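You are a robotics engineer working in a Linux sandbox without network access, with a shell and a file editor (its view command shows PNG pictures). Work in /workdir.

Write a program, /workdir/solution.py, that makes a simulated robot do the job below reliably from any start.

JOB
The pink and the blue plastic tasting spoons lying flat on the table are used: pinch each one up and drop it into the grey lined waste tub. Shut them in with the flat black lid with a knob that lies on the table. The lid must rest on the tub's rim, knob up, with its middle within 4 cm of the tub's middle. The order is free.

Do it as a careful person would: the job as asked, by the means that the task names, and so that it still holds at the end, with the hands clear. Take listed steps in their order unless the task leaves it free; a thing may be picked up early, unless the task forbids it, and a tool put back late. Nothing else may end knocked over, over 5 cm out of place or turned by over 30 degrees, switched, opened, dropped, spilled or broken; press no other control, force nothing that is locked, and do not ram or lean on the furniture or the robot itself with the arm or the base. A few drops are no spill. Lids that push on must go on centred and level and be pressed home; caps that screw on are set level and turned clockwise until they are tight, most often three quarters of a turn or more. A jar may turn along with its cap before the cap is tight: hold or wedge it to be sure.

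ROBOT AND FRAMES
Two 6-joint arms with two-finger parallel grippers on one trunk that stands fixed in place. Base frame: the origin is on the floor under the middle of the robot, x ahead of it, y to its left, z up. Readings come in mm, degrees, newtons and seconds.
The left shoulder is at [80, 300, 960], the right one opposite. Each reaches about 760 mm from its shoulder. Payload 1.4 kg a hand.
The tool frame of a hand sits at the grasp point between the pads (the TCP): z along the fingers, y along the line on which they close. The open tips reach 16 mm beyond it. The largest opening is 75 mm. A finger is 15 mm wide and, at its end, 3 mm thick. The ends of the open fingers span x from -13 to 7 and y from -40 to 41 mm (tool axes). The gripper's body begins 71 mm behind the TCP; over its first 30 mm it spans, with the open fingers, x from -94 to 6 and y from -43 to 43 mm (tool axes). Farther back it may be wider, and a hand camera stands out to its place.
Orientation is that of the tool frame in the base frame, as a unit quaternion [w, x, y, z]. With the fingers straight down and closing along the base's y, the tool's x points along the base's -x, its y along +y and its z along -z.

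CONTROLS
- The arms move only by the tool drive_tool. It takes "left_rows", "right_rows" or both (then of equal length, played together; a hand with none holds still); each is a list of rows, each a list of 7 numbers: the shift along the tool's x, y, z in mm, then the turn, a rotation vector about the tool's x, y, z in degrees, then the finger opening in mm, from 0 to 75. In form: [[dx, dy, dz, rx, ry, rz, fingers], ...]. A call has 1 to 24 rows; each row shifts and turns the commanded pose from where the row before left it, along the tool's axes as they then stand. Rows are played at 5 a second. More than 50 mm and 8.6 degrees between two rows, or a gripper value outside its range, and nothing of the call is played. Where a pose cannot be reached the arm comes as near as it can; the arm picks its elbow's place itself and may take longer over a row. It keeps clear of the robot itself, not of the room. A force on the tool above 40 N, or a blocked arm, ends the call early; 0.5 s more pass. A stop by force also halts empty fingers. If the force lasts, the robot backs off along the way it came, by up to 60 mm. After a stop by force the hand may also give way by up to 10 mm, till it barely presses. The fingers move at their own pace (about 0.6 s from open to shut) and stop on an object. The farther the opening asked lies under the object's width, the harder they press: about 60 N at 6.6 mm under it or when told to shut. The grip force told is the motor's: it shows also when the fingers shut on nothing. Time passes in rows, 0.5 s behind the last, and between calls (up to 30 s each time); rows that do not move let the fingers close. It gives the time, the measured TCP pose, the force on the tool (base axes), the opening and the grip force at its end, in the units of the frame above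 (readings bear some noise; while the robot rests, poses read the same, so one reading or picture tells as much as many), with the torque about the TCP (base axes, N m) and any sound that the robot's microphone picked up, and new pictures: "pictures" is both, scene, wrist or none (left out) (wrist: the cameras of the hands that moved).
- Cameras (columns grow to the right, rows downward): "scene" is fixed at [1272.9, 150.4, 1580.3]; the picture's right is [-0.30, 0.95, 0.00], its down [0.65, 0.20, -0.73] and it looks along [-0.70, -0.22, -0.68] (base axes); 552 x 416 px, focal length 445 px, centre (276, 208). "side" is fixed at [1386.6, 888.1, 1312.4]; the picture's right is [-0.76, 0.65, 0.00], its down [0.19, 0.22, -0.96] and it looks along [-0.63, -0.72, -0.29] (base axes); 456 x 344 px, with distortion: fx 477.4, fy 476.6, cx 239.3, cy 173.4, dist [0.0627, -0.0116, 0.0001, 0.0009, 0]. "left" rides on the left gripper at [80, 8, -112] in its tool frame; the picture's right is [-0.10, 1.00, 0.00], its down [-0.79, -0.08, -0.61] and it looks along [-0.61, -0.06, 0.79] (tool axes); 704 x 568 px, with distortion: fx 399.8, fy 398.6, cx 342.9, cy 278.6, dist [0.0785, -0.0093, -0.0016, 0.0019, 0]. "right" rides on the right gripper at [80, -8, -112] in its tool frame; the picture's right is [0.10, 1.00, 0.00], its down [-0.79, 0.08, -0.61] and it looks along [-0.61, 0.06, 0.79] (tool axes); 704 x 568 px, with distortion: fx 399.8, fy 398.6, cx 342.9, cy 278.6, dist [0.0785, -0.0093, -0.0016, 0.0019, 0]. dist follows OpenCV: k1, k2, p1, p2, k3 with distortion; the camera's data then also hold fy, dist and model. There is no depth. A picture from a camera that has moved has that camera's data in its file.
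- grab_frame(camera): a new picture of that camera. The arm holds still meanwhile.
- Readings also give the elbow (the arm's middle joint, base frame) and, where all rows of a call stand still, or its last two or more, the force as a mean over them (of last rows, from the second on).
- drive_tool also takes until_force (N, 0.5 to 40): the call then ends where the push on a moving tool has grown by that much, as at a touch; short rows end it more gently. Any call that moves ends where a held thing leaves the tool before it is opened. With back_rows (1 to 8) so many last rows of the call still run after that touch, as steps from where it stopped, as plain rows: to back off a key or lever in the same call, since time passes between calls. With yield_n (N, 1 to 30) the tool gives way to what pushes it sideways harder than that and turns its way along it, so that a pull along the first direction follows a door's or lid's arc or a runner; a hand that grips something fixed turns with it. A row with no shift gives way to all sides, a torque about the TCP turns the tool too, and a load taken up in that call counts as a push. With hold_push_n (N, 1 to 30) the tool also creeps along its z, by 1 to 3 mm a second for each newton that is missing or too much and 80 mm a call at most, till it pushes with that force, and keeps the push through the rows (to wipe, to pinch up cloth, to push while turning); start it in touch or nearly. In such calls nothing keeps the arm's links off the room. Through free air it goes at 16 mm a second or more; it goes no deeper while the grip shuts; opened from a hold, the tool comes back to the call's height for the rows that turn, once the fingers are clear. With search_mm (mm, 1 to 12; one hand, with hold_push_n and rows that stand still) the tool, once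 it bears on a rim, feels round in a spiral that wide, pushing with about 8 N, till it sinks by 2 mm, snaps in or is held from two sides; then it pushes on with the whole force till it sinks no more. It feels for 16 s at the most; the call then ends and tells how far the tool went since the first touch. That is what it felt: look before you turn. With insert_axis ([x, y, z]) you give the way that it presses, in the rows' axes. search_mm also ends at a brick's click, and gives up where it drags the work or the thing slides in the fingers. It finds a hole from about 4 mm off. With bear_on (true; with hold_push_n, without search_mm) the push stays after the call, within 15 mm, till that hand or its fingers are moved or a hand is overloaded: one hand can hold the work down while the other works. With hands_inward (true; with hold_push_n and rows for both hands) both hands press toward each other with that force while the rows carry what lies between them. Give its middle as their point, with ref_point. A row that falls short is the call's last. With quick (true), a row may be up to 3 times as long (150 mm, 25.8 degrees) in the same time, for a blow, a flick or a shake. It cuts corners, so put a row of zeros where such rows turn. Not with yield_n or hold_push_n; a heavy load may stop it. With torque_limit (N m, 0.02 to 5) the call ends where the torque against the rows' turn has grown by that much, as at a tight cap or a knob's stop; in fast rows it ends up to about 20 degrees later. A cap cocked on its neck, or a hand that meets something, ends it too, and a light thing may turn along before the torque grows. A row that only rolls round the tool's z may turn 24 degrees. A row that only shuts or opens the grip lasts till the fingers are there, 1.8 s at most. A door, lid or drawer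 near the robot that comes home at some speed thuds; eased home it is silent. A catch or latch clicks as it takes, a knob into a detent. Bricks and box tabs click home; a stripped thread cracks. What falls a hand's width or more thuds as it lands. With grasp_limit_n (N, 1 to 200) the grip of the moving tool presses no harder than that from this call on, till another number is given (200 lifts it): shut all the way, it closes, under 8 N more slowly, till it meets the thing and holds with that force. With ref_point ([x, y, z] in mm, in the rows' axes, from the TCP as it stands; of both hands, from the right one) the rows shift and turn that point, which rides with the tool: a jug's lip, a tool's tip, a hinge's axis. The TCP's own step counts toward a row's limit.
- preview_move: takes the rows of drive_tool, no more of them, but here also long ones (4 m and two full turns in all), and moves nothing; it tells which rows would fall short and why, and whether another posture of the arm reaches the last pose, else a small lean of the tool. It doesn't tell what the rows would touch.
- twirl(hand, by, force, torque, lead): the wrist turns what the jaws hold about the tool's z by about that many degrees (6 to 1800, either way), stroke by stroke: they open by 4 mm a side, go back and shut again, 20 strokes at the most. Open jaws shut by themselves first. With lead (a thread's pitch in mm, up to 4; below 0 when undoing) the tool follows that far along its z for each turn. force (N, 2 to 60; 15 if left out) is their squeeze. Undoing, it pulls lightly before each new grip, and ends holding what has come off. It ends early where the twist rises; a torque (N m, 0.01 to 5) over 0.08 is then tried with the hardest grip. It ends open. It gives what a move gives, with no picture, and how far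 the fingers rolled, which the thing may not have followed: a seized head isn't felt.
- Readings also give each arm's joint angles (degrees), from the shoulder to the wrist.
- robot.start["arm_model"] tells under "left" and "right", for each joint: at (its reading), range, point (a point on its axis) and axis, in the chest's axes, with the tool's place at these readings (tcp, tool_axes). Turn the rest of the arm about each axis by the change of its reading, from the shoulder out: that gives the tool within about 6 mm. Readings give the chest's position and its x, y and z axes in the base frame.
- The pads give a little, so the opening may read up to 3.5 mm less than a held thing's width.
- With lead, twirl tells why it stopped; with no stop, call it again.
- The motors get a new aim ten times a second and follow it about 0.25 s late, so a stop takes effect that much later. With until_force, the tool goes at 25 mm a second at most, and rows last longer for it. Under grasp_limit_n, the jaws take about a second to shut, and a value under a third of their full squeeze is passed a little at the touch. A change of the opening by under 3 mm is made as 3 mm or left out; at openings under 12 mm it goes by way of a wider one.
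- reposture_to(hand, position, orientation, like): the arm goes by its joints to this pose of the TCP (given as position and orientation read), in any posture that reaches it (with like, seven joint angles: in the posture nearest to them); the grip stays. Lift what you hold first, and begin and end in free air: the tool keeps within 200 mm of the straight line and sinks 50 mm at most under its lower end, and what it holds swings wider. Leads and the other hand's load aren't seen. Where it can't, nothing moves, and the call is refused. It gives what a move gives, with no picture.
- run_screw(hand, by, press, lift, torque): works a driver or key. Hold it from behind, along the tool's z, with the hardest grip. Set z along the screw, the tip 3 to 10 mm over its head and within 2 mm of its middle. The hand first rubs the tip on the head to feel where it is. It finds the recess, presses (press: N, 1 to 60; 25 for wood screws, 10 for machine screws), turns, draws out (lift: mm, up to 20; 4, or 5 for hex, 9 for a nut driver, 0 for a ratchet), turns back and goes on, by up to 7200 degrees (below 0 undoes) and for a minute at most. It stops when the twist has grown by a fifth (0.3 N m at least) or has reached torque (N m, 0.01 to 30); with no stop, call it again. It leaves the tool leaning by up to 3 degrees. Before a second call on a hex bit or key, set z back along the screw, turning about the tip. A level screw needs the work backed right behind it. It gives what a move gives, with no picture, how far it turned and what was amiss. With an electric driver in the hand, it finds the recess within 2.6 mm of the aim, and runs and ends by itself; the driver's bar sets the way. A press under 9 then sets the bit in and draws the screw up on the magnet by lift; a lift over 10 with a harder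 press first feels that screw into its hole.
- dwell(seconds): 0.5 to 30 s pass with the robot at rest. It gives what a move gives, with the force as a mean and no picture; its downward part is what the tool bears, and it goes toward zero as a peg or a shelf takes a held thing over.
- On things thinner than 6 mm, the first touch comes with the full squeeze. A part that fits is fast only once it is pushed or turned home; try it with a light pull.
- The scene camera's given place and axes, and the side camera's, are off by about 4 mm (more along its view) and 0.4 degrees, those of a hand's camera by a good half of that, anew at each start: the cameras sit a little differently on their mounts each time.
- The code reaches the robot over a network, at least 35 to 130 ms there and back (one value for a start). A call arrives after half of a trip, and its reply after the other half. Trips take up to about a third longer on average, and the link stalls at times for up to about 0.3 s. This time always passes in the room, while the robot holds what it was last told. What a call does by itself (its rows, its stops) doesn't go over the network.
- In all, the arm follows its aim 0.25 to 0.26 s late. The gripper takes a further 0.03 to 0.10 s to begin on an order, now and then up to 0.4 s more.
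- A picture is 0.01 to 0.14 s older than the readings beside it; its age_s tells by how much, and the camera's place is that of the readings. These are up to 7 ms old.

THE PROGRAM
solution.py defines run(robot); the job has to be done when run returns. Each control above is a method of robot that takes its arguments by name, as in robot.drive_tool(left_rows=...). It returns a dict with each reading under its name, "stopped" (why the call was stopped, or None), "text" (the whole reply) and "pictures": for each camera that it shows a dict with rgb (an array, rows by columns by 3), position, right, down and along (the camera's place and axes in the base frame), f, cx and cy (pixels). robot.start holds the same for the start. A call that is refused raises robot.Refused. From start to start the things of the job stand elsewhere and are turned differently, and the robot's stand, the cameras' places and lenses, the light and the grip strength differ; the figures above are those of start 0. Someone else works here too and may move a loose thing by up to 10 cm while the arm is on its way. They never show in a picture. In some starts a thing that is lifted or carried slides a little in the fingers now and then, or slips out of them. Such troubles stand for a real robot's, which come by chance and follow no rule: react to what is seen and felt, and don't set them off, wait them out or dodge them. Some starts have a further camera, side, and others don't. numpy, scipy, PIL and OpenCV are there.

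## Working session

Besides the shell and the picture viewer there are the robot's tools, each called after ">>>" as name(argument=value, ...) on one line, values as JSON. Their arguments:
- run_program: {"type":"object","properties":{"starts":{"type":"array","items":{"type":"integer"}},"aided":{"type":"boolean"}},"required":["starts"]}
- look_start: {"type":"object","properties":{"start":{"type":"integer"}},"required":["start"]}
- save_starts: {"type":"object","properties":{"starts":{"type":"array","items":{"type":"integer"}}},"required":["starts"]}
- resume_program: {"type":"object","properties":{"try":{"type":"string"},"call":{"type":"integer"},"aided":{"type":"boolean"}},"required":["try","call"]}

Start 0 reads:
time: 0.0
left_position: [399.1, 303.5, 885.7]
left_orientation: [0.004, 0.0, 1.0, 0.004]
left_ft_force: [-1.2, -0.7, 0.6]
left_torque: [-0.01, 0.03, -0.05]
left_gripper_width: 74.9
left_grasp_force: 0.1
left_joint angles: [-0.3, 26.6, 0.0, 93.1, 59.7, 90.4, -0.3]
left_elbow: [198.0, 301.0, 1196.0]
right_position: [397.5, -300.6, 884.6]
right_orientation: [0.001, 0.0, 1.0, 0.002]
right_ft_force: [-1.1, -0.3, 0.4]
right_torque: [0.02, 0.01, 0.0]
right_gripper_width: 74.9
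right_grasp_force: 0.0
right_joint angles: [-0.2, 26.7, 0.0, 93.3, 59.8, 89.7, -0.3]
right_elbow: [199.1, -301.0, 1195.8]
chest position: [0.2, -0.0, 960.0]
chest axes: [[1.0, 0.0, 0.0], [0.0, 1.0, 0.0], [0.0, 0.0, 1.0]]
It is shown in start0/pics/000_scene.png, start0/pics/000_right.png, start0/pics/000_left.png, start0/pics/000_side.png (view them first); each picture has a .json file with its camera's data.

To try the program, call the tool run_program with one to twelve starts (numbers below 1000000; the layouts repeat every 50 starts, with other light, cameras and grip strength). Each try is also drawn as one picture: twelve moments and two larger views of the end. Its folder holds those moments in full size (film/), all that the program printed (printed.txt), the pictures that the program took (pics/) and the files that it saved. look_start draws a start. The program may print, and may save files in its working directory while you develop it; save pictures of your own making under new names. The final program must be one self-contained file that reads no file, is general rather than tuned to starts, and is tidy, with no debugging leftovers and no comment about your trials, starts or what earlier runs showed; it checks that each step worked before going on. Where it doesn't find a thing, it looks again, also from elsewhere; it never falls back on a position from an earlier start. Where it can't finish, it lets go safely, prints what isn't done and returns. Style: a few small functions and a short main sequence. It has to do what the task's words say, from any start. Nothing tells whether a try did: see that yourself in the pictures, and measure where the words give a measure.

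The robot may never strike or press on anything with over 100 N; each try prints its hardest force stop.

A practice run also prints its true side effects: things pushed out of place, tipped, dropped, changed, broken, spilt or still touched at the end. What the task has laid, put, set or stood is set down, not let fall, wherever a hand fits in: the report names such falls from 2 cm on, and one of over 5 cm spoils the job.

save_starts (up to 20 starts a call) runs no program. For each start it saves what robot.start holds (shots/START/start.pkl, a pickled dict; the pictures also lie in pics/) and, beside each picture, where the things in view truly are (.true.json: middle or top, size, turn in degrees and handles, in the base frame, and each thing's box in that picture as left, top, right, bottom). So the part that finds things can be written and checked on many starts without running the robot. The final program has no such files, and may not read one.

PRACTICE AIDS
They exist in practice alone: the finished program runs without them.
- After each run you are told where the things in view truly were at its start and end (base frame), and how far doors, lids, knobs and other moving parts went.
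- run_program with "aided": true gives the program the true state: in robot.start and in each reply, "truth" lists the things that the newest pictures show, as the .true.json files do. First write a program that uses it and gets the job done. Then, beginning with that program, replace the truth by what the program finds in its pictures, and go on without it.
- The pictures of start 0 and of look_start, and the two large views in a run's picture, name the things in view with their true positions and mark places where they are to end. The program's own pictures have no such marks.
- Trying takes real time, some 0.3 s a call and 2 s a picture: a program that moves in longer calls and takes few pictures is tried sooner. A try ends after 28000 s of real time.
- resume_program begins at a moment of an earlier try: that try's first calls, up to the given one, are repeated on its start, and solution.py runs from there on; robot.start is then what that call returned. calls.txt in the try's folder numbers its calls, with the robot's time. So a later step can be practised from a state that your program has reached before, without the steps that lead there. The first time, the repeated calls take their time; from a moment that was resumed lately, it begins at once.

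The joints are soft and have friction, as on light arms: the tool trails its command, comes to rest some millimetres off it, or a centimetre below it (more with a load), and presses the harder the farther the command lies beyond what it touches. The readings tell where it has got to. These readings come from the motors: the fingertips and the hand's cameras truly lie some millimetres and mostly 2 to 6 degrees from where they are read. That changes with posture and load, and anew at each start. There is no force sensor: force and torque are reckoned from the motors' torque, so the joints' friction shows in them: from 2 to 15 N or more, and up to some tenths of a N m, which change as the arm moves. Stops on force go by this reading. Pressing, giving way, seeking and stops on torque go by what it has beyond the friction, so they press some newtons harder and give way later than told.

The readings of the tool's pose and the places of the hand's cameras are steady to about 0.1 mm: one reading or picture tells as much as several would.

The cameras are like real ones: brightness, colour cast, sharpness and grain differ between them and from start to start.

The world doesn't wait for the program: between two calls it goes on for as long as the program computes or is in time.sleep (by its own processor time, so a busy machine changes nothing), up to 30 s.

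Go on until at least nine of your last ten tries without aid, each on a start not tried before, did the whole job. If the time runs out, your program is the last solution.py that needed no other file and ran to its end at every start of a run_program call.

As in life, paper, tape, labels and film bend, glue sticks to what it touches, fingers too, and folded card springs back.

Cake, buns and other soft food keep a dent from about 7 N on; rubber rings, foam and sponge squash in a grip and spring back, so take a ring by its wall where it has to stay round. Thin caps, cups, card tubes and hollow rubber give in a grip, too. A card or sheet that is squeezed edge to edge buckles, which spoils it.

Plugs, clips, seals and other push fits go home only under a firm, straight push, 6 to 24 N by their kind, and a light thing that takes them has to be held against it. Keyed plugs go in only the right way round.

```bash
cd /workdir; ls -laR . | head -50; cat start0/pics/*.json; nproc; free -g; python3 -c "import cv2, scipy, numpy; print(cv2.__version__, scipy.__version__, numpy.__version__)"; pip list 2>/dev/null
```

```text
.:
total 16
drwxr-xr-x  4 agent agent 4096 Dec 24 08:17 .
drwxr-xr-x 22 root  root  4096 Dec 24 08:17 ..
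drwxr-xr-x  2 agent agent 4096 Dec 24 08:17 pics
drwxr-xr-x  3 agent agent 4096 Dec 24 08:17 start0

./pics:
total 8
drwxr-xr-x 2 agent agent 4096 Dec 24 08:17 .
drwxr-xr-x 4 agent agent 4096 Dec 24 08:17 ..

./start0:
total 12
drwxr-xr-x 3 agent agent 4096 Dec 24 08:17 .
drwxr-xr-x 4 agent agent 4096 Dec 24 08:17 ..
drwxr-xr-x 2 agent agent 4096 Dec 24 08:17 pics

./start0/pics:
total 1916
drwxr-xr-x 2 agent agent   4096 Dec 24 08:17 .
drwxr-xr-x 3 agent agent   4096 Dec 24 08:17 ..
-rw-r--r-- 1 agent agent    274 Jan  1  1970 000_left.json
-rw-r--r-- 1 agent agent 746717 Jan  1  1970 000_left.png
-rw-r--r-- 1 agent agent    275 Jan  1  1970 000_right.json
-rw-r--r-- 1 agent agent 546976 Jan  1  1970 000_right.png
-rw-r--r-- 1 agent agent    195 Jan  1  1970 000_scene.json
-rw-r--r-- 1 agent agent 402833 Jan  1  1970 000_scene.png
-rw-r--r-- 1 agent agent    274 Jan  1  1970 000_side.json
-rw-r--r-- 1 agent agent 233227 Jan  1  1970 000_side.png
{"position": [317.9, 311.7, 996.9], "right": [0.0973, 0.9952, 0.0096], "down": [0.781, -0.0824, 0.6191], "along": [0.6169, -0.0527, -0.7853], "f": 399.8, "cx": 342.9, "cy": 278.6, "fy": 398.6, "dist": [0.0785, -0.0093, -0.0016, 0.0019, 0], "model": "radial", "age_s": 0.024}{"position": [317.8, -308.7, 996.5], "right": [-0.0972, 0.9953, 0.0064], "down": [0.7857, 0.0728, 0.6143], "along": [0.6109, 0.0647, -0.7891], "f": 399.8, "cx": 342.9, "cy": 278.6, "fy": 398.6, "dist": [0.0785, -0.0093, -0.0016, 0.0019, 0], "model": "radial", "age_s": 0.031}{"position": [1272.9, 150.4, 1580.3], "right": [-0.2992, 0.9542, 0.0], "down": [0.6501, 0.2039, -0.732], "along": [-0.6984, -0.219, -0.6813], "f": 445.4, "cx": 276.0, "cy": 208.0, "age_s": 0.071}{"position": [1386.6, 888.1, 1312.4], "right": [-0.7564, 0.6541, 0.0], "down": [0.1903, 0.2201,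 -0.9567], "along": [-0.6258, -0.7237, -0.291], "f": 477.4, "cx": 239.3, "cy": 173.4, "fy": 476.6, "dist": [0.0627, -0.0116, 0.0001, 0.0009, 0], "model": "radial", "age_s": 0.115}2
               total        used        free      shared  buff/cache   available
Mem:               3           0           3           0           0           3
Swap:              0           0           0
4.12.0 1.16.1 2.3.5
```

View /workdir/start0/pics/000_scene.png

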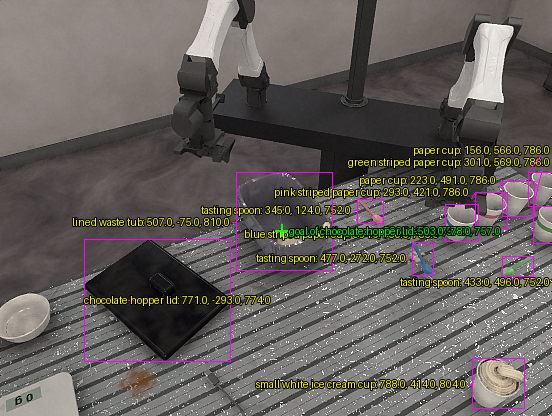

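View /workdir/start0/pics/000_right.png

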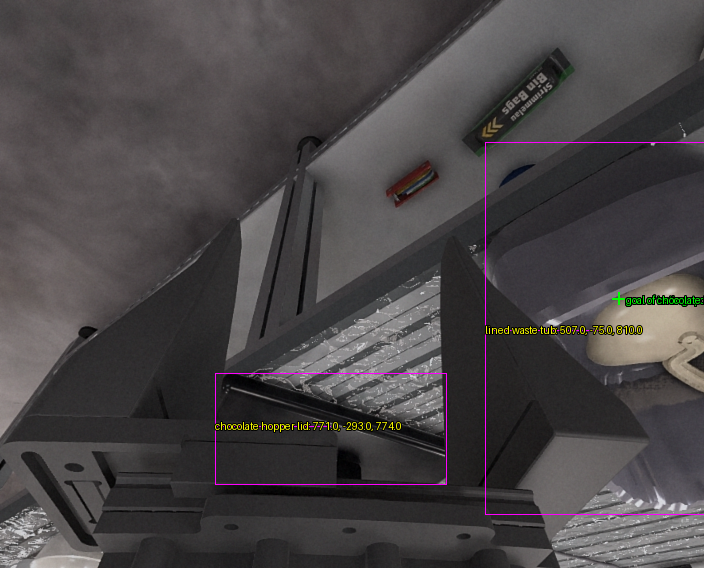

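View /workdir/start0/pics/000_left.png

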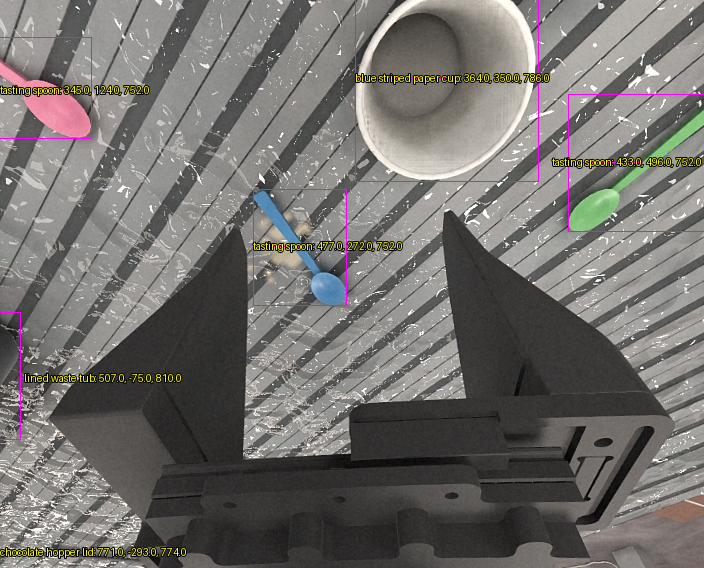

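View /workdir/start0/pics/000_side.png

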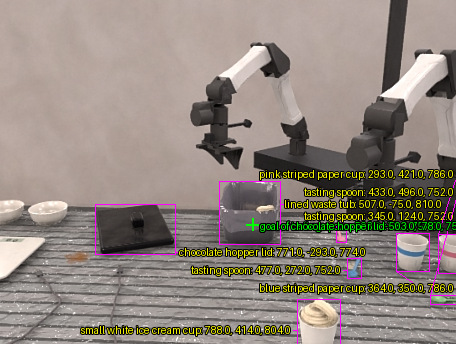

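>>> save_starts(starts=[0,1,2,3,4,5,6,7,8,9,10,11,12,13,14,15,16,17,18,19])

```text
shots/0: start.pkl, pics/000_scene.true.json, pics/000_right.true.json, pics/000_left.true.json, pics/000_side.true.json
shots/1: start.pkl, pics/000_scene.true.json, pics/000_right.true.json, pics/000_left.true.json, pics/000_side.true.json
shots/2: start.pkl, pics/000_scene.true.json, pics/000_right.true.json, pics/000_left.true.json, pics/000_side.true.json
shots/3: start.pkl, pics/000_scene.true.json, pics/000_right.true.json, pics/000_left.true.json, pics/000_side.true.json
shots/4: start.pkl, pics/000_scene.true.json, pics/000_right.true.json, pics/000_left.true.json, pics/000_side.true.json
shots/5: start.pkl, pics/000_scene.true.json, pics/000_right.true.json, pics/000_left.true.json, pics/000_side.true.json
shots/6: start.pkl, pics/000_scene.true.json, pics/000_right.true.json, pics/000_left.true.json, pics/000_side.true.json
shots/7: start.pkl, pics/000_scene.true.json, pics/000_right.true.json, pics/000_left.true.json, pics/000_side.true.json
shots/8: start.pkl, pics/000_scene.true.json, pics/000_right.true.json, pics/000_left.true.json, pics/000_side.true.json
shots/9: start.pkl, pics/000_scene.true.json, pics/000_right.true.json, pics/000_left.true.json, pics/000_side.true.json
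shots/10: start.pkl, pics/000_scene.true.json, pics/000_right.true.json, pics/000_left.true.json, pics/000_side.true.json
shots/11: start.pkl, pics/000_scene.true.json, pics/000_right.true.json, pics/000_left.true.json, pics/000_side.true.json
shots/12: start.pkl, pics/000_scene.true.json, pics/000_right.true.json, pics/000_left.true.json, pics/000_side.true.json
shots/13: start.pkl, pics/000_scene.true.json, pics/000_right.true.json, pics/000_left.true.json, pics/000_side.true.json
shots/14: start.pkl, pics/000_scene.true.json, pics/000_right.true.json, pics/000_left.true.json, pics/000_side.true.json
shots/15: start.pkl, pics/000_scene.true.json, pics/000_right.true.json, pics/000_left.true.json, pics/000_side.true.json
shots/16: start.pkl, pics/000_scene.true.json, pics/000_right.true.json, pics/000_left.true.json, pics/000_side.true.json
shots/17: start.pkl, pics/000_scene.true.json, pics/000_right.true.json, pics/000_left.true.json, pics/000_side.true.json
shots/18: start.pkl, pics/000_scene.true.json, pics/000_right.true.json, pics/000_left.true.json, pics/000_side.true.json
shots/19: start.pkl, pics/000_scene.true.json, pics/000_right.true.json, pics/000_left.true.json, pics/000_side.true.json
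```

```bash
cd /workdir; ls shots/0 shots/0/pics; cat shots/0/pics/000_scene.true.json; echo; python3 -c "
import pickle
d=pickle.load(open('shots/0/start.pkl','rb'))
for k,v in d.items():
    if k=='pictures':
        for c,p in v.items(): print(c,{a:(b if a!='rgb' else b.shape) for a,b in p.items()})
    else: print(k,repr(v))
"
```

```text
shots/0:
pics
start.pkl

shots/0/pics:
000_left.json
000_left.png
000_left.true.json
000_right.json
000_right.png
000_right.true.json
000_scene.json
000_scene.png
000_scene.true.json
000_side.json
000_side.png
000_side.true.json
{"time_s": 0.0, "things": [{"name": "tasting spoon", "centre": [345.0, 124.0, 752.0], "size": [108.0, 25.0, 5.0], "yaw": 44.0, "tilt": 0, "foot_top_z": [750.0, 755.0], "box": [357, 199, 383, 223]}, {"name": "lined waste tub", "centre": [507.0, -75.0, 810.0], "size": [259.0, 160.0, 120.0], "yaw": 45.0, "tilt": 0, "foot_top_z": [750.0, 870.0], "box": [236, 172, 332, 270]}, {"name": "tasting spoon", "centre": [477.0, 272.0, 752.0], "size": [108.0, 25.0, 5.0], "yaw": 26.0, "tilt": 0, "foot_top_z": [750.0, 755.0], "box": [412, 242, 433, 275]}, {"name": "chocolate hopper lid", "centre": [771.0, -293.0, 774.0], "size": [194.0, 290.0, 49.0], "yaw": -23.0, "tilt": 0, "foot_top_z": [750.0, 799.0], "handles": [[762.0, -279.0, 784.0]], "box": [84, 239, 230, 361]}, {"name": "blue striped paper cup", "centre": [364.0, 350.0, 786.0], "size": [69.0, 67.0, 71.0], "yaw": 105.0, "tilt": 0, "foot_top_z": [750.0, 821.0], "box": [445, 204, 478, 241]}, {"name": "pink striped paper cup", "centre": [293.0, 421.0, 786.0], "size": [69.0, 67.0, 71.0], "yaw": 55.0, "tilt": 0, "foot_top_z": [750.0, 821.0], "box": [475, 192, 507, 228]}, {"name": "tasting spoon", "centre": [433.0, 496.0, 752.0], "size": [108.0, 25.0, 5.0], "yaw": -40.0,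 "tilt": 0, "foot_top_z": [750.0, 755.0], "box": [502, 256, 533, 276]}, {"name": "paper cup", "centre": [223.0, 491.0, 786.0], "size": [69.0, 67.0, 71.0], "yaw": 5.0, "tilt": 0, "foot_top_z": [750.0, 821.0], "box": [502, 181, 534, 216]}, {"name": "green striped paper cup", "centre": [301.0, 569.0, 786.0], "size": [69.0, 67.0, 71.0], "yaw": -155.0, "tilt": 0, "foot_top_z": [750.0, 821.0], "box": [533, 206, 552, 243]}, {"name": "paper cup", "centre": [156.0, 566.0, 786.0], "size": [69.0, 67.0, 71.0], "yaw": -45.0, "tilt": 0, "foot_top_z": [750.0, 821.0], "box": [528, 172, 552, 206]}, {"name": "small white ice cream cup", "centre": [788.0, 414.0, 804.0], "size": [69.0, 69.0, 108.0], "yaw": -100.0, "tilt": 0, "foot_top_z": [750.0, 858.0], "box": [472, 358, 524, 408]}]}
stopped None
text 'time: 0.0\nleft_position: [399.1, 303.5, 885.7]\nleft_orientation: [0.004, 0.0, 1.0, 0.004]\nleft_ft_force: [-1.2, -0.7, 0.6]\nleft_torque: [-0.01, 0.03, -0.05]\nleft_gripper_width: 74.9\nleft_grasp_force: 0.1\nleft_joint angles: [-0.3, 26.6, 0.0, 93.1, 59.7, 90.4, -0.3]\nleft_elbow: [198.0, 301.0, 1196.0]\nright_position: [397.5, -300.6, 884.6]\nright_orientation: [0.001, 0.0, 1.0, 0.002]\nright_ft_force: [-1.1, -0.3, 0.4]\nright_torque: [0.02, 0.01, 0.0]\nright_gripper_width: 74.9\nright_grasp_force: 0.0\nright_joint angles: [-0.2, 26.7, 0.0, 93.3, 59.8, 89.7, -0.3]\nright_elbow: [199.1, -301.0, 1195.8]\nchest position: [0.2, -0.0, 960.0]\nchest axes: [[1.0, 0.0, 0.0], [0.0, 1.0, 0.0], [0.0, 0.0, 1.0]]'
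time 0.0
left_position [399.1, 303.5, 885.7]
left_orientation [0.004, 0.0, 1.0, 0.004]
left_ft_force [-1.2, -0.7, 0.6]
left_torque [-0.01, 0.03, -0.05]
left_gripper_width 74.9
left_grasp_force 0.1
left_joint angles [-0.3, 26.6, 0.0, 93.1, 59.7, 90.4, -0.3]
left_elbow [198.0, 301.0, 1196.0]
right_position [397.5, -300.6, 884.6]
right_orientation [0.001, 0.0, 1.0, 0.002]
right_ft_force [-1.1, -0.3, 0.4]
right_torque [0.02, 0.01, 0.0]
right_gripper_width 74.9
right_grasp_force 0.0
right_joint angles [-0.2, 26.7, 0.0, 93.3, 59.8, 89.7, -0.3]
right_elbow [199.1, -301.0, 1195.8]
chest position [0.2, -0.0, 960.0]
chest axes [[1.0, 0.0, 0.0], [0.0, 1.0, 0.0], [0.0, 0.0, 1.0]]
scene {'position': array([1272.9,  150.4, 1580.3]), 'right': array([-0.2992,  0.9542,  0.    ]), 'down': array([ 0.6501,  0.2039, -0.732 ]), 'along': array([-0.6984, -0.219 , -0.6813]), 'f': 445.4, 'cx': 276.0, 'cy': 208.0, 'age_s': 0.071, 'rgb': (416, 552, 3)}
right {'position': array([ 317.8, -308.7,  996.5]), 'right': array([-0.0972,  0.9953,  0.0064]), 'down': array([0.7857, 0.0728, 0.6143]), 'along': array([ 0.6109,  0.0647, -0.7891]), 'f': 399.8, 'cx': 342.9, 'cy': 278.6, 'fy': 398.6, 'dist': array([ 0.0785, -0.0093, -0.0016,  0.0019,  0.    ]), 'model': 'radial', 'age_s': 0.031, 'rgb': (568, 704, 3)}
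left {'position': array([317.9, 311.7, 996.9]), 'right': array([0.0973, 0.9952, 0.0096]), 'down': array([ 0.781 , -0.0824,  0.6191]), 'along': array([ 0.6169, -0.0527, -0.7853]), 'f': 399.8, 'cx': 342.9, 'cy': 278.6, 'fy': 398.6, 'dist': array([ 0.0785, -0.0093, -0.0016,  0.0019,  0.    ]), 'model': 'radial', 'age_s': 0.024, 'rgb': (568, 704, 3)}
side {'position': array([1386.6,  888.1, 1312.4]), 'right': array([-0.7564,  0.6541,  0.    ]), 'down': array([ 0.1903,  0.2201, -0.9567]), 'along': array([-0.6258, -0.7237, -0.291 ]), 'f': 477.4, 'cx': 239.3, 'cy': 173.4, 'fy': 476.6, 'dist': array([ 0.0627, -0.0116,  0.0001,  0.0009,  0.    ]), 'model': 'radial', 'age_s': 0.115, 'rgb': (344, 456, 3)}
arm_model {'left': {'at': [-0.3, 26.63, 0.0, 93.14, 59.69, 90.43, -0.26], 'range': [[-148.0, 173.0], [-88.0, 118.0], [0.0, 0.0], [2.0, 175.0], [-88.0, 88.0], [2.0, 178.0], [-118.0, 118.0]], 'point': [[60.0, 300.0, -40.9], [80.0, 300.1, 0.0], [80.0, 300.1, 0.0], [198.3, 300.7, 236.0], [440.8, 301.9, 166.4], [481.0, 302.2, 92.8], [441.8, 302.2, 57.1]], 'axis': [[0.0, 0.0, -1.0], [-0.0052, 1.0, 0.0], [0.0, 0.0, 0.0], [-0.0052, 1.0, 0.0], [-0.0052, 1.0, 0.0], [0.9999, 0.0052, 0.0094], [-0.0094, -0.0076, 0.9999]], 'slides': [False, False, False, False, False, False, False], 'tcp': [399.0, 303.2, -74.3], 'tool_axes': [[-1.0, -0.0006, -0.0094], [-0.0007, 1.0, 0.0075], [0.0094, 0.0076, -0.9999]]}, 'right': {'at': [-0.24, 26.74, 0.0, 93.32, 59.82, 89.68, -0.25], 'range': [[-148.0, 173.0], [-88.0, 118.0], [0.0, 0.0], [2.0, 175.0], [-88.0, 88.0], [2.0, 178.0], [-118.0, 118.0]], 'point': [[60.0, -300.0, -40.9], [80.0, -300.1, 0.0], [80.0, -300.1, 0.0], [198.8, -300.5, 235.8], [440.9, -301.5, 165.0], [480.5, -301.7, 91.0], [441.1, -301.4, 55.7]], 'axis': [[0.0, 0.0, 1.0], [0.0041, 1.0, 0.0], [0.0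, 0.0, 0.0], [0.0041, 1.0, 0.0], [0.0041, 1.0, 0.0], [-1.0, 0.0041, -0.0021], [0.0021, 0.0055, -1.0]], 'slides': [False, False, False, False, False, False, False], 'tcp': [397.4, -300.7, -75.4], 'tool_axes': [[-1.0, -0.0003, -0.0021], [-0.0003, 1.0, 0.0055], [0.0021, 0.0055, -1.0]]}}
```

>>> save_starts(starts=[20,21,22,23,24,25,26,27,28,29])

```text
shots/20: start.pkl, pics/000_scene.true.json, pics/000_right.true.json, pics/000_left.true.json, pics/000_side.true.json
shots/21: start.pkl, pics/000_scene.true.json, pics/000_right.true.json, pics/000_left.true.json, pics/000_side.true.json
shots/22: start.pkl, pics/000_scene.true.json, pics/000_right.true.json, pics/000_left.true.json, pics/000_side.true.json
shots/23: start.pkl, pics/000_scene.true.json, pics/000_right.true.json, pics/000_left.true.json, pics/000_side.true.json
shots/24: start.pkl, pics/000_scene.true.json, pics/000_right.true.json, pics/000_left.true.json, pics/000_side.true.json
shots/25: start.pkl, pics/000_scene.true.json, pics/000_right.true.json, pics/000_left.true.json, pics/000_side.true.json
shots/26: start.pkl, pics/000_scene.true.json, pics/000_right.true.json, pics/000_left.true.json, pics/000_side.true.json
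shots/27: start.pkl, pics/000_scene.true.json, pics/000_right.true.json, pics/000_left.true.json, pics/000_side.true.json
shots/28: start.pkl, pics/000_scene.true.json, pics/000_right.true.json, pics/000_left.true.json, pics/000_side.true.json
shots/29: start.pkl, pics/000_scene.true.json, pics/000_right.true.json, pics/000_left.true.json, pics/000_side.true.json
```

```bash
cd /workdir; cat > lst.py <<'E'
import pickle,json,glob,sys,os
import numpy as np
for s in sorted(int(x) for x in os.listdir('shots')):
    d=pickle.load(open(f'shots/{s}/start.pkl','rb'))
    th={}
    for f in glob.glob(f'shots/{s}/pics/*.true.json'):
        for t in json.load(open(f))['things']: th[(t['name'],tuple(t['centre']))]=t
    sc=d['pictures']['scene']
    print('==',s,list(d['pictures']),d['left_position'],d['right_position'],d['chest position'],'scene',sc['position'],sc['f'],sc['rgb'].shape,'dist' in sc, d['pictures']['left']['rgb'].shape,d['pictures']['left']['f'])
    for t in th.values():
        if any(k in t['name'] for k in('spoon','tub','lid')): print('   ',t['name'],t['centre'],t['size'],t['yaw'],t['tilt'],t['foot_top_z'],t.get('handles',''))
    print('   others',sorted(set(t['name'] for t in th.values() if not any(k in t['name'] for k in('spoon','tub','lid','paper cup')))))
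E
python3 lst.py
```

```text
== 0 ['scene', 'right', 'left', 'side'] [399.1, 303.5, 885.7] [397.5, -300.6, 884.6] [0.2, -0.0, 960.0] scene [1272.9  150.4 1580.3] 445.4 (416, 552, 3) False (568, 704, 3) 399.8
    tasting spoon [345.0, 124.0, 752.0] [108.0, 25.0, 5.0] 44.0 0 [750.0, 755.0] 
    lined waste tub [507.0, -75.0, 810.0] [259.0, 160.0, 120.0] 45.0 0 [750.0, 870.0] 
    tasting spoon [477.0, 272.0, 752.0] [108.0, 25.0, 5.0] 26.0 0 [750.0, 755.0] 
    chocolate hopper lid [771.0, -293.0, 774.0] [194.0, 290.0, 49.0] -23.0 0 [750.0, 799.0] [[762.0, -279.0, 784.0]]
    tasting spoon [433.0, 496.0, 752.0] [108.0, 25.0, 5.0] -40.0 0 [750.0, 755.0] 
   others ['small white ice cream cup']
== 1 ['scene', 'right', 'left', 'side'] [397.3, 297.3, 885.7] [398.9, -299.8, 884.7] [-0.2, 0.1, 959.8] scene [1294.   349.2 1827.9] 571.5 (416, 552, 3) False (568, 704, 3) 399.8
    tasting spoon [387.0, 193.0, 752.0] [108.0, 25.0, 5.0] -111.0 0 [750.0, 755.0] 
    lined waste tub [467.0, 2.0, 810.0] [259.0, 160.0, 120.0] 0.0 0 [750.0, 870.0] 
    tasting spoon [535.0, 318.0, 752.0] [108.0, 25.0, 5.0] -54.0 0 [750.0, 755.0] 
    chocolate hopper lid [473.0, -259.0, 774.0] [194.0, 290.0, 49.0] 67.0 0 [750.0, 799.0] [[458.0, -268.0, 784.0]]
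   others ['data lead plug', 'kitchen scale', 'kitchen scale tare button', 'sundae bowl']
== 2 ['scene', 'right', 'left', 'side'] [398.5, 300.1, 884.1] [396.7, -300.4, 884.2] [0.0, 0.0, 960.2] scene [ 994.  -480.8 1627.9] 406.4 (416, 552, 3) False (568, 704, 3) 399.8
    tasting spoon [369.0, 267.0, 752.0] [108.0, 25.0, 5.0] 84.0 0 [750.0, 755.0] 
    lined waste tub [426.0, 18.0, 810.0] [259.0, 160.0, 120.0] 0.0 0 [750.0, 870.0] 
    tasting spoon [634.0, 84.0, 752.0] [108.0, 25.0, 5.0] 176.0 0 [750.0, 755.0] 
    chocolate hopper lid [460.0, -351.0, 774.0] [194.0, 290.0, 49.0] -128.0 0 [750.0, 799.0] [[476.0, -346.0, 784.0]]
    tasting spoon [757.0, 445.0, 752.0] [108.0, 25.0, 5.0] -85.0 0 [750.0, 755.0] 
   others ['data lead plug', 'kitchen scale', 'kitchen scale tare button', 'sundae bowl']
== 3 ['scene', 'right', 'left', 'side'] [398.2, 297.7, 884.8] [399.3, -300.3, 884.4] [-0.1, 0.1, 960.0] scene [1207.8  -75.2 1490.4] 463.2 (416, 552, 3) False (568, 704, 3) 399.8
    tasting spoon [529.0, 289.0, 752.0] [108.0, 25.0, 5.0] -49.0 0 [750.0, 755.0] 
    lined waste tub [442.0, 60.0, 810.0] [259.0, 160.0, 120.0] 0.0 0 [750.0, 870.0] 
    tasting spoon [698.0, 179.0, 752.0] [108.0, 25.0, 5.0] 175.0 0 [750.0, 755.0] 
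    chocolate hopper lid [459.0, -266.0, 774.0] [194.0, 290.0, 49.0] -27.0 0 [750.0, 799.0] [[451.0, -251.0, 784.0]]
   others ['data lead plug', 'kitchen scale', 'sundae bowl']
== 4 ['scene', 'right', 'left', 'side'] [396.4, 299.4, 883.9] [397.4, -299.7, 884.8] [-0.1, -0.1, 960.0] scene [1336.5  387.6 1880.3] 571.5 (416, 552, 3) False (568, 704, 3) 399.8
    tasting spoon [202.0, 171.0, 752.0] [108.0, 25.0, 5.0] 24.0 0 [750.0, 755.0] 
    lined waste tub [533.0, 109.0, 810.0] [259.0, 160.0, 120.0] 45.0 0 [750.0, 870.0] 
    tasting spoon [438.0, 204.0, 752.0] [108.0, 25.0, 5.0] 32.0 0 [750.0, 755.0] 
    chocolate hopper lid [660.0, -233.0, 774.0] [194.0, 290.0, 49.0] -67.0 0 [750.0, 799.0] [[664.0, -217.0, 784.0]]
    tasting spoon [327.0, 532.0, 752.0] [108.0, 25.0, 5.0] -40.0 0 [750.0, 755.0] 
   others ['small white ice cream cup']
== 5 ['scene', 'right', 'left', 'side'] [397.4, 302.5, 885.1] [397.3, -299.5, 884.3] [-0.0, -0.0, 959.9] scene [1023.3  309.1 1616.9] 535.0 (416, 552, 3) False (568, 704, 3) 399.8
    tasting spoon [403.0, 147.0, 752.0] [108.0, 25.0, 5.0] 150.0 0 [750.0, 755.0] 
    lined waste tub [497.0, 10.0, 810.0] [259.0, 160.0, 120.0] 45.0 0 [750.0, 870.0] 
    tasting spoon [493.0, 239.0, 752.0] [108.0, 25.0, 5.0] 77.0 0 [750.0, 755.0] 
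    chocolate hopper lid [680.0, -245.0, 774.0] [194.0, 290.0, 49.0] 122.0 0 [750.0, 799.0] [[679.0, -262.0, 784.0]]
    tasting spoon [362.0, 496.0, 752.0] [108.0, 25.0, 5.0] -40.0 0 [750.0, 755.0] 
   others ['small white ice cream cup']
== 6 ['scene', 'right', 'left', 'side'] [397.4, 299.8, 884.6] [396.4, -302.9, 884.3] [0.1, -0.1, 960.2] scene [ 904.  -333.4 1708.8] 375.9 (416, 552, 3) False (568, 704, 3) 399.8
    tasting spoon [284.0, -5.0, 752.0] [108.0, 25.0, 5.0] -71.0 0 [750.0, 755.0] 
    lined waste tub [485.0, 76.0, 810.0] [259.0, 160.0, 120.0] 45.0 0 [750.0, 870.0] 
    tasting spoon [428.0, 248.0, 752.0] [108.0, 25.0, 5.0] -35.0 0 [750.0, 755.0] 
    chocolate hopper lid [620.0, -269.0, 774.0] [194.0, 290.0, 49.0] -137.0 0 [750.0, 799.0] [[637.0, -267.0, 784.0]]
    tasting spoon [362.0, 496.0, 752.0] [108.0, 25.0, 5.0] -40.0 0 [750.0, 755.0] 
   others ['small white ice cream cup']
== 7 ['scene', 'right', 'left', 'side'] [397.4, 303.0, 884.8] [397.3, -301.2, 884.2] [-0.0, 0.0, 959.9] scene [1079.2  455.8 1547.1] 508.5 (416, 552, 3) False (568, 704, 3) 399.8
    tasting spoon [255.0, 147.0, 752.0] [108.0, 25.0, 5.0] -150.0 0 [750.0, 755.0] 
    lined waste tub [552.0, -21.0, 810.0] [259.0, 160.0, 120.0] 45.0 0 [750.0, 870.0] 
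    tasting spoon [461.0, 198.0, 752.0] [108.0, 25.0, 5.0] -144.0 0 [750.0, 755.0] 
    chocolate hopper lid [742.0, -188.0, 774.0] [194.0, 290.0, 49.0] 51.0 0 [750.0, 799.0] [[726.0, -193.0, 784.0]]
    tasting spoon [362.0, 496.0, 752.0] [108.0, 25.0, 5.0] -40.0 0 [750.0, 755.0] 
   others ['small white ice cream cup']
== 8 ['scene', 'right', 'left', 'side'] [398.7, 300.3, 884.0] [397.1, -302.2, 884.7] [0.1, -0.1, 959.9] scene [1177.8 -487.3 1500.4] 392.3 (416, 552, 3) False (568, 704, 3) 399.8
    tasting spoon [236.0, 210.0, 752.0] [108.0, 25.0, 5.0] -59.0 0 [750.0, 755.0] 
    lined waste tub [492.0, -16.0, 810.0] [259.0, 160.0, 120.0] 45.0 0 [750.0, 870.0] 
    tasting spoon [398.0, 339.0, 752.0] [108.0, 25.0, 5.0] 5.0 0 [750.0, 755.0] 
    chocolate hopper lid [704.0, -262.0, 774.0] [194.0, 290.0, 49.0] 106.0 0 [750.0, 799.0] [[698.0, -279.0, 784.0]]
    tasting spoon [327.0, 532.0, 752.0] [108.0, 25.0, 5.0] -40.0 0 [750.0, 755.0] 
   others ['small white ice cream cup']
== 9 ['scene', 'right', 'left', 'side'] [397.0, 297.6, 884.7] [394.3, -299.4, 884.2] [0.0, -0.1, 959.9] scene [1189.3 -612.  1946.8] 518.6 (416, 552, 3) False (568, 704, 3) 399.8
    tasting spoon [225.0, 126.0, 752.0] [108.0, 25.0, 5.0] 9.0 0 [750.0, 755.0] 
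    lined waste tub [555.0, -22.0, 810.0] [259.0, 160.0, 120.0] 45.0 0 [750.0, 870.0] 
    tasting spoon [509.0, 176.0, 752.0] [108.0, 25.0, 5.0] -171.0 0 [750.0, 755.0] 
    chocolate hopper lid [754.0, -233.0, 774.0] [194.0, 290.0, 49.0] 45.0 0 [750.0, 799.0] [[737.0, -236.0, 784.0]]
    tasting spoon [362.0, 496.0, 752.0] [108.0, 25.0, 5.0] -40.0 0 [750.0, 755.0] 
   others ['small white ice cream cup']
== 10 ['scene', 'right', 'left', 'side'] [397.9, 298.6, 888.3] [398.3, -299.5, 884.2] [0.1, -0.1, 960.0] scene [ 976.7  414.9 1583. ] 478.8 (416, 552, 3) False (568, 704, 3) 399.8
    tasting spoon [458.0, 166.0, 752.0] [108.0, 25.0, 5.0] -26.0 0 [750.0, 755.0] 
    lined waste tub [493.0, 22.0, 810.0] [259.0, 160.0, 120.0] 0.0 0 [750.0, 870.0] 
    tasting spoon [659.0, 195.0, 752.0] [108.0, 25.0, 5.0] 108.0 0 [750.0, 755.0] 
    chocolate hopper lid [584.0, -262.0, 774.0] [194.0, 290.0, 49.0] -18.0 0 [750.0, 799.0] [[574.0, -248.0, 784.0]]
   others ['data lead plug', 'sundae bowl']
== 11 ['scene', 'right', 'left', 'side'] [393.3, 302.8, 890.3] [397.3, -302.4, 884.4] [0.0, 0.1, 960.0] scene [1177.1  -49.9 1574.9] 421.9 (416, 552, 3) False (568, 704, 3) 399.8
    tasting spoon [313.0, -2.0, 752.0] [108.0, 25.0, 5.0] 124.0 0 [750.0, 755.0] 
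    lined waste tub [540.0, 65.0, 810.0] [259.0, 160.0, 120.0] 45.0 0 [750.0, 870.0] 
    tasting spoon [543.0, 282.0, 752.0] [108.0, 25.0, 5.0] -50.0 0 [750.0, 755.0] 
    chocolate hopper lid [672.0, -203.0, 774.0] [194.0, 290.0, 49.0] 43.0 0 [750.0, 799.0] [[655.0, -205.0, 784.0]]
    tasting spoon [362.0, 496.0, 752.0] [108.0, 25.0, 5.0] -40.0 0 [750.0, 755.0] 
   others ['small white ice cream cup']
== 12 ['scene', 'right', 'left', 'side'] [398.2, 299.7, 884.6] [397.2, -301.0, 884.3] [0.1, 0.0, 959.9] scene [1202.  -101.5 1655.4] 392.7 (416, 552, 3) False (568, 704, 3) 399.8
    tasting spoon [345.0, 156.0, 752.0] [108.0, 25.0, 5.0] -177.0 0 [750.0, 755.0] 
    lined waste tub [615.0, 120.0, 810.0] [259.0, 160.0, 120.0] 45.0 0 [750.0, 870.0] 
    tasting spoon [447.0, 285.0, 752.0] [108.0, 25.0, 5.0] 123.0 0 [750.0, 755.0] 
    chocolate hopper lid [774.0, -187.0, 774.0] [194.0, 290.0, 49.0] -126.0 0 [750.0, 799.0] [[791.0, -182.0, 784.0]]
    tasting spoon [397.0, 532.0, 752.0] [108.0, 25.0, 5.0] -40.0 0 [750.0, 755.0] 
   others ['small white ice cream cup']
== 13 ['scene', 'right', 'left', 'side'] [397.0, 298.1, 884.9] [396.4, -298.3, 884.3] [0.1, -0.1, 960.0] scene [ 747.9 -660.  1767. ] 491.1 (416, 552, 3) False (568, 704, 3) 399.8
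    tasting spoon [277.0, 64.0, 752.0] [108.0, 25.0, 5.0] -95.0 0 [750.0, 755.0] 
    lined waste tub [552.0, -20.0, 810.0] [259.0, 160.0, 120.0] 45.0 0 [750.0, 870.0] 
    tasting spoon [354.0, 261.0, 752.0] [108.0, 25.0, 5.0] -160.0 0 [750.0, 755.0] 
    chocolate hopper lid [756.0, -264.0, 774.0] [194.0, 290.0, 49.0] -14.0 0 [750.0, 799.0] [[745.0, -251.0, 784.0]]
    tasting spoon [397.0, 532.0, 752.0] [108.0, 25.0, 5.0] -40.0 0 [750.0, 755.0] 
   others ['small white ice cream cup']
== 14 ['scene', 'right', 'left', 'side'] [398.3, 297.7, 886.2] [398.7, -301.2, 884.6] [0.1, -0.1, 960.1] scene [1237.   282.  1570.8] 500.7 (416, 552, 3) False (568, 704, 3) 399.8
    tasting spoon [413.0, 102.0, 752.0] [108.0, 25.0, 5.0] 112.0 0 [750.0, 755.0] 
    lined waste tub [530.0, -22.0, 810.0] [259.0, 160.0, 120.0] 45.0 0 [750.0, 870.0] 
    tasting spoon [357.0, 219.0, 752.0] [108.0, 25.0, 5.0] 38.0 0 [750.0, 755.0] 
    chocolate hopper lid [767.0, -235.0, 774.0] [194.0, 290.0, 49.0] -100.0 0 [750.0, 799.0] [[779.0, -223.0, 784.0]]
    tasting spoon [397.0, 532.0, 752.0] [108.0, 25.0, 5.0] -40.0 0 [750.0, 755.0] 
   others ['small white ice cream cup']
== 15 ['scene', 'right', 'left', 'side'] [394.1, 300.8, 891.1] [397.7, -302.7, 884.4] [0.0, 0.1, 960.1] scene [1187.1 -466.1 1483.9] 391.7 (416, 552, 3) False (568, 704, 3) 399.8
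    tasting spoon [282.0, 185.0, 752.0] [108.0, 25.0, 5.0] -160.0 0 [750.0, 755.0] 
    lined waste tub [457.0, -11.0, 810.0] [259.0, 160.0, 120.0] 45.0 0 [750.0, 870.0] 
    tasting spoon [576.0, 217.0, 752.0] [108.0, 25.0, 5.0] -74.0 0 [750.0, 755.0] 
    chocolate hopper lid [742.0, -178.0, 774.0] [194.0, 290.0, 49.0] -147.0 0 [750.0, 799.0] [[760.0, -179.0, 784.0]]
    tasting spoon [397.0, 532.0, 752.0] [108.0, 25.0, 5.0] -40.0 0 [750.0, 755.0] 
   others ['small white ice cream cup']
== 16 ['scene', 'right', 'left', 'side'] [396.9, 299.7, 884.6] [397.6, -299.1, 885.5] [0.1, 0.0, 959.9] scene [1159.4   93.4 1665.3] 436.5 (416, 552, 3) False (568, 704, 3) 399.8
    tasting spoon [310.0, 239.0, 752.0] [108.0, 25.0, 5.0] 94.0 0 [750.0, 755.0] 
    lined waste tub [562.0, -17.0, 810.0] [259.0, 160.0, 120.0] 45.0 0 [750.0, 870.0] 
    tasting spoon [425.0, 338.0, 752.0] [108.0, 25.0, 5.0] 103.0 0 [750.0, 755.0] 
    chocolate hopper lid [694.0, -250.0, 774.0] [194.0, 290.0, 49.0] -75.0 0 [750.0, 799.0] [[700.0, -233.0, 784.0]]
    tasting spoon [327.0, 532.0, 752.0] [108.0, 25.0, 5.0] -40.0 0 [750.0, 755.0] 
   others ['small white ice cream cup']
== 17 ['scene', 'right', 'left', 'side'] [396.3, 297.2, 884.4] [397.9, -301.3, 885.6] [0.1, 0.2, 959.8] scene [1176.2  421.7 1537.2] 488.6 (416, 552, 3) False (568, 704, 3) 399.8
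    tasting spoon [432.0, 77.0, 752.0] [108.0, 25.0, 5.0] 104.0 0 [750.0, 755.0] 
    lined waste tub [564.0, -25.0, 810.0] [259.0, 160.0, 120.0] 45.0 0 [750.0, 870.0] 
    tasting spoon [481.0, 283.0, 752.0] [108.0, 25.0, 5.0] 84.0 0 [750.0, 755.0] 
    chocolate hopper lid [754.0, -339.0, 774.0] [194.0, 290.0, 49.0] -19.0 0 [750.0, 799.0] [[744.0, -325.0, 784.0]]
    tasting spoon [397.0, 461.0, 752.0] [108.0, 25.0, 5.0] -40.0 0 [750.0, 755.0] 
   others ['small white ice cream cup']
== 18 ['scene', 'right', 'left', 'side'] [396.4, 300.9, 884.4] [393.9, -300.1, 884.2] [-0.1, 0.0, 960.0] scene [1162.9  -85.2 1552.9] 429.0 (416, 552, 3) False (568, 704, 3) 399.8
    tasting spoon [437.0, 267.0, 752.0] [108.0, 25.0, 5.0] -10.0 0 [750.0, 755.0] 
    lined waste tub [418.0, -11.0, 810.0] [259.0, 160.0, 120.0] 0.0 0 [750.0, 870.0] 
    tasting spoon [729.0, 184.0, 752.0] [108.0, 25.0, 5.0] -43.0 0 [750.0, 755.0] 
    chocolate hopper lid [439.0, -317.0, 774.0] [194.0, 290.0, 49.0] 125.0 0 [750.0, 799.0] [[439.0, -334.0, 784.0]]
    tasting spoon [757.0, 445.0, 752.0] [108.0, 25.0, 5.0] -85.0 0 [750.0, 755.0] 
   others ['data lead plug', 'kitchen scale', 'kitchen scale tare button', 'sundae bowl']
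== 19 ['scene', 'right', 'left', 'side'] [397.0, 299.2, 885.3] [396.8, -302.9, 884.3] [-0.2, -0.1, 959.9] scene [1471.7 -469.1 1715.9] 551.2 (416, 552, 3) False (568, 704, 3) 399.8
    tasting spoon [307.0, 284.0, 752.0] [108.0, 25.0, 5.0] -57.0 0 [750.0, 755.0] 
    lined waste tub [441.0, 17.0, 810.0] [259.0, 160.0, 120.0] 45.0 0 [750.0, 870.0] 
    tasting spoon [373.0, 333.0, 752.0] [108.0, 25.0, 5.0] 156.0 0 [750.0, 755.0] 
    chocolate hopper lid [706.0, -159.0, 774.0] [194.0, 290.0, 49.0] 74.0 0 [750.0, 799.0] [[693.0, -170.0, 784.0]]
    tasting spoon [362.0, 567.0, 752.0] [108.0, 25.0, 5.0] -40.0 0 [750.0, 755.0] 
   others ['small white ice cream cup']
== 20 ['scene', 'right', 'left', 'side'] [397.7, 303.0, 885.7] [397.8, -300.4, 884.5] [0.1, 0.1, 960.1] scene [1000.6  563.4 1414.3] 466.8 (416, 552, 3) False (568, 704, 3) 399.8
    tasting spoon [364.0, 119.0, 752.0] [108.0, 25.0, 5.0] 1.0 0 [750.0, 755.0] 
    lined waste tub [476.0, -10.0, 810.0] [259.0, 160.0, 120.0] 45.0 0 [750.0, 870.0] 
    tasting spoon [538.0, 279.0, 752.0] [108.0, 25.0, 5.0] 99.0 0 [750.0, 755.0] 
    chocolate hopper lid [660.0, -244.0, 774.0] [194.0, 290.0, 49.0] -129.0 0 [750.0, 799.0] [[676.0, -239.0, 784.0]]
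    tasting spoon [362.0, 567.0, 752.0] [108.0, 25.0, 5.0] -40.0 0 [750.0, 755.0] 
   others ['small white ice cream cup']
== 21 ['scene', 'right', 'left', 'side'] [394.4, 300.4, 889.9] [398.1, -302.3, 884.3] [-0.1, -0.1, 960.1] scene [1219.9  307.3 1534.3] 505.0 (416, 552, 3) False (568, 704, 3) 399.8
    tasting spoon [325.0, 124.0, 752.0] [108.0, 25.0, 5.0] -143.0 0 [750.0, 755.0] 
    lined waste tub [603.0, -7.0, 810.0] [259.0, 160.0, 120.0] 45.0 0 [750.0, 870.0] 
    tasting spoon [513.0, 182.0, 752.0] [108.0, 25.0, 5.0] -81.0 0 [750.0, 755.0] 
    chocolate hopper lid [736.0, -281.0, 774.0] [194.0, 290.0, 49.0] -84.0 0 [750.0, 799.0] [[745.0, -266.0, 784.0]]
    tasting spoon [397.0, 532.0, 752.0] [108.0, 25.0, 5.0] -40.0 0 [750.0, 755.0] 
   others ['small white ice cream cup']
== 22 ['scene', 'right', 'left', 'side'] [393.4, 300.7, 892.6] [397.0, -302.5, 884.3] [-0.2, -0.1, 960.1] scene [ 891.9  445.  1599.9] 571.5 (416, 552, 3) False (568, 704, 3) 399.8
    tasting spoon [254.0, 77.0, 752.0] [108.0, 25.0, 5.0] -118.0 0 [750.0, 755.0] 
    lined waste tub [524.0, 77.0, 810.0] [259.0, 160.0, 120.0] 45.0 0 [750.0, 870.0] 
    tasting spoon [401.0, 291.0, 752.0] [108.0, 25.0, 5.0] -53.0 0 [750.0, 755.0] 
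    chocolate hopper lid [628.0, -148.0, 774.0] [194.0, 290.0, 49.0] 125.0 0 [750.0, 799.0] [[628.0, -166.0, 784.0]]
    tasting spoon [362.0, 496.0, 752.0] [108.0, 25.0, 5.0] -40.0 0 [750.0, 755.0] 
   others ['small white ice cream cup']
== 23 ['scene', 'right', 'left', 'side'] [399.1, 302.1, 884.8] [396.9, -299.2, 886.3] [0.1, -0.1, 959.9] scene [ 903.6 -637.1 1544.7] 456.4 (416, 552, 3) False (568, 704, 3) 399.8
    tasting spoon [310.0, 209.0, 752.0] [108.0, 25.0, 5.0] 72.0 0 [750.0, 755.0] 
    lined waste tub [473.0, 10.0, 810.0] [259.0, 160.0, 120.0] 45.0 0 [750.0, 870.0] 
    tasting spoon [409.0, 268.0, 752.0] [108.0, 25.0, 5.0] -85.0 0 [750.0, 755.0] 
    chocolate hopper lid [637.0, -210.0, 774.0] [194.0, 290.0, 49.0] -98.0 0 [750.0, 799.0] [[649.0, -198.0, 784.0]]
    tasting spoon [327.0, 532.0, 752.0] [108.0, 25.0, 5.0] -40.0 0 [750.0, 755.0] 
   others ['small white ice cream cup']
== 24 ['scene', 'right', 'left', 'side'] [398.0, 300.2, 885.1] [394.2, -299.3, 884.5] [0.0, -0.0, 960.0] scene [ 836.2 -636.4 1691.6] 444.4 (416, 552, 3) False (568, 704, 3) 399.8
    tasting spoon [296.0, 64.0, 752.0] [108.0, 25.0, 5.0] -40.0 0 [750.0, 755.0] 
    lined waste tub [635.0, 70.0, 810.0] [259.0, 160.0, 120.0] 45.0 0 [750.0, 870.0] 
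    tasting spoon [455.0, 238.0, 752.0] [108.0, 25.0, 5.0] -159.0 0 [750.0, 755.0] 
    chocolate hopper lid [741.0, -284.0, 774.0] [194.0, 290.0, 49.0] -81.0 0 [750.0, 799.0] [[749.0, -269.0, 784.0]]
    tasting spoon [433.0, 496.0, 752.0] [108.0, 25.0, 5.0] -40.0 0 [750.0, 755.0] 
   others ['small white ice cream cup']
== 25 ['scene', 'right', 'left', 'side'] [396.7, 302.3, 884.4] [396.4, -302.9, 886.2] [0.0, -0.0, 960.1] scene [ 352.8 -622.3 1766. ] 459.0 (416, 552, 3) False (568, 704, 3) 399.8
    tasting spoon [308.0, 194.0, 752.0] [108.0, 25.0, 5.0] -51.0 0 [750.0, 755.0] 
    lined waste tub [584.0, -46.0, 810.0] [259.0, 160.0, 120.0] 45.0 0 [750.0, 870.0] 
    tasting spoon [540.0, 241.0, 752.0] [108.0, 25.0, 5.0] -149.0 0 [750.0, 755.0] 
    chocolate hopper lid [740.0, -346.0, 774.0] [194.0, 290.0, 49.0] 52.0 0 [750.0, 799.0] [[723.0, -352.0, 784.0]]
    tasting spoon [397.0, 461.0, 752.0] [108.0, 25.0, 5.0] -40.0 0 [750.0, 755.0] 
   others ['serving tray', 'small white ice cream cup']
== 26 ['scene', 'right', 'left', 'side'] [398.1, 303.5, 885.6] [397.5, -302.6, 884.3] [0.0, -0.1, 960.1] scene [1021.  -240.6 1665.9] 432.0 (416, 552, 3) False (568, 704, 3) 399.8
    tasting spoon [482.0, 296.0, 752.0] [108.0, 25.0, 5.0] -54.0 0 [750.0, 755.0] 
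    lined waste tub [483.0, 100.0, 810.0] [259.0, 160.0, 120.0] 0.0 0 [750.0, 870.0] 
    tasting spoon [596.0, 343.0, 752.0] [108.0, 25.0, 5.0] -26.0 0 [750.0, 755.0] 
    chocolate hopper lid [536.0, -239.0, 774.0] [194.0, 290.0, 49.0] -169.0 0 [750.0, 799.0] [[552.0, -246.0, 784.0]]
   others ['data lead plug', 'kitchen scale', 'sundae bowl']
== 27 ['scene', 'right', 'left', 'side'] [396.6, 299.6, 884.3] [397.2, -302.5, 885.0] [-0.0, -0.1, 960.1] scene [1195.7 -429.1 1479.4] 401.3 (416, 552, 3) False (568, 704, 3) 399.8
    tasting spoon [246.0, 70.0, 752.0] [108.0, 25.0, 5.0] -63.0 0 [750.0, 755.0] 
    lined waste tub [553.0, 65.0, 810.0] [259.0, 160.0, 120.0] 45.0 0 [750.0, 870.0] 
    tasting spoon [385.0, 181.0, 752.0] [108.0, 25.0, 5.0] 140.0 0 [750.0, 755.0] 
    chocolate hopper lid [683.0, -247.0, 774.0] [194.0, 290.0, 49.0] 112.0 0 [750.0, 799.0] [[679.0, -264.0, 784.0]]
    tasting spoon [327.0, 532.0, 752.0] [108.0, 25.0, 5.0] -40.0 0 [750.0, 755.0] 
   others ['small white ice cream cup']
== 28 ['scene', 'right', 'left', 'side'] [393.4, 300.8, 889.2] [397.7, -302.3, 884.5] [-0.1, 0.1, 960.1] scene [1769.  -720.6 1829. ] 571.5 (416, 552, 3) False (568, 704, 3) 399.8
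    tasting spoon [302.0, 54.0, 752.0] [108.0, 25.0, 5.0] 117.0 0 [750.0, 755.0] 
    lined waste tub [578.0, 111.0, 810.0] [259.0, 160.0, 120.0] 45.0 0 [750.0, 870.0] 
    tasting spoon [466.0, 369.0, 752.0] [108.0, 25.0, 5.0] -76.0 0 [750.0, 755.0] 
    chocolate hopper lid [696.0, -197.0, 774.0] [194.0, 290.0, 49.0] 32.0 0 [750.0, 799.0] [[679.0, -196.0, 784.0]]
    tasting spoon [362.0, 567.0, 752.0] [108.0, 25.0, 5.0] -40.0 0 [750.0, 755.0] 
   others ['small white ice cream cup']
== 29 ['scene', 'right', 'left', 'side'] [393.0, 300.9, 890.9] [396.2, -301.6, 884.2] [0.1, 0.1, 959.9] scene [1051.2 -446.9 2014.4] 527.1 (416, 552, 3) False (568, 704, 3) 399.8
    tasting spoon [296.0, 189.0, 752.0] [108.0, 25.0, 5.0] 145.0 0 [750.0, 755.0] 
    lined waste tub [483.0, -2.0, 810.0] [259.0, 160.0, 120.0] 45.0 0 [750.0, 870.0] 
    tasting spoon [457.0, 379.0, 752.0] [108.0, 25.0, 5.0] 30.0 0 [750.0, 755.0] 
    chocolate hopper lid [664.0, -196.0, 774.0] [194.0, 290.0, 49.0] 48.0 0 [750.0, 799.0] [[647.0, -200.0, 784.0]]
    tasting spoon [362.0, 567.0, 752.0] [108.0, 25.0, 5.0] -40.0 0 [750.0, 755.0] 
   others ['small white ice cream cup']
```

```bash
cd /workdir; mkdir -p v; cat > mont.py <<'E'
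import pickle,sys,cv2,numpy as np
cam=sys.argv[1]; out=sys.argv[2]; ss=[int(x) for x in sys.argv[3:]]
ims=[]
for s in ss:
    im=pickle.load(open(f'shots/{s}/start.pkl','rb'))['pictures'][cam]['rgb'][...,::-1].copy()
    cv2.putText(im,str(s),(5,20),0,0.7,(0,255,255),2); ims.append(im)
while len(ims)%3: ims.append(ims[0]*0)
cv2.imwrite(out,np.vstack([np.hstack(ims[i:i+3]) for i in range(0,len(ims),3)]))
E
python3 mont.py scene v/a.png 0 1 2 3 4 5 6 7 8; python3 mont.py scene v/b.png 9 10 11 12 13 14 15 16 17;  python3 mont.py scene v/c.png 18 19 20 21 22 23 24 25 28
```

```text
(no output)
```

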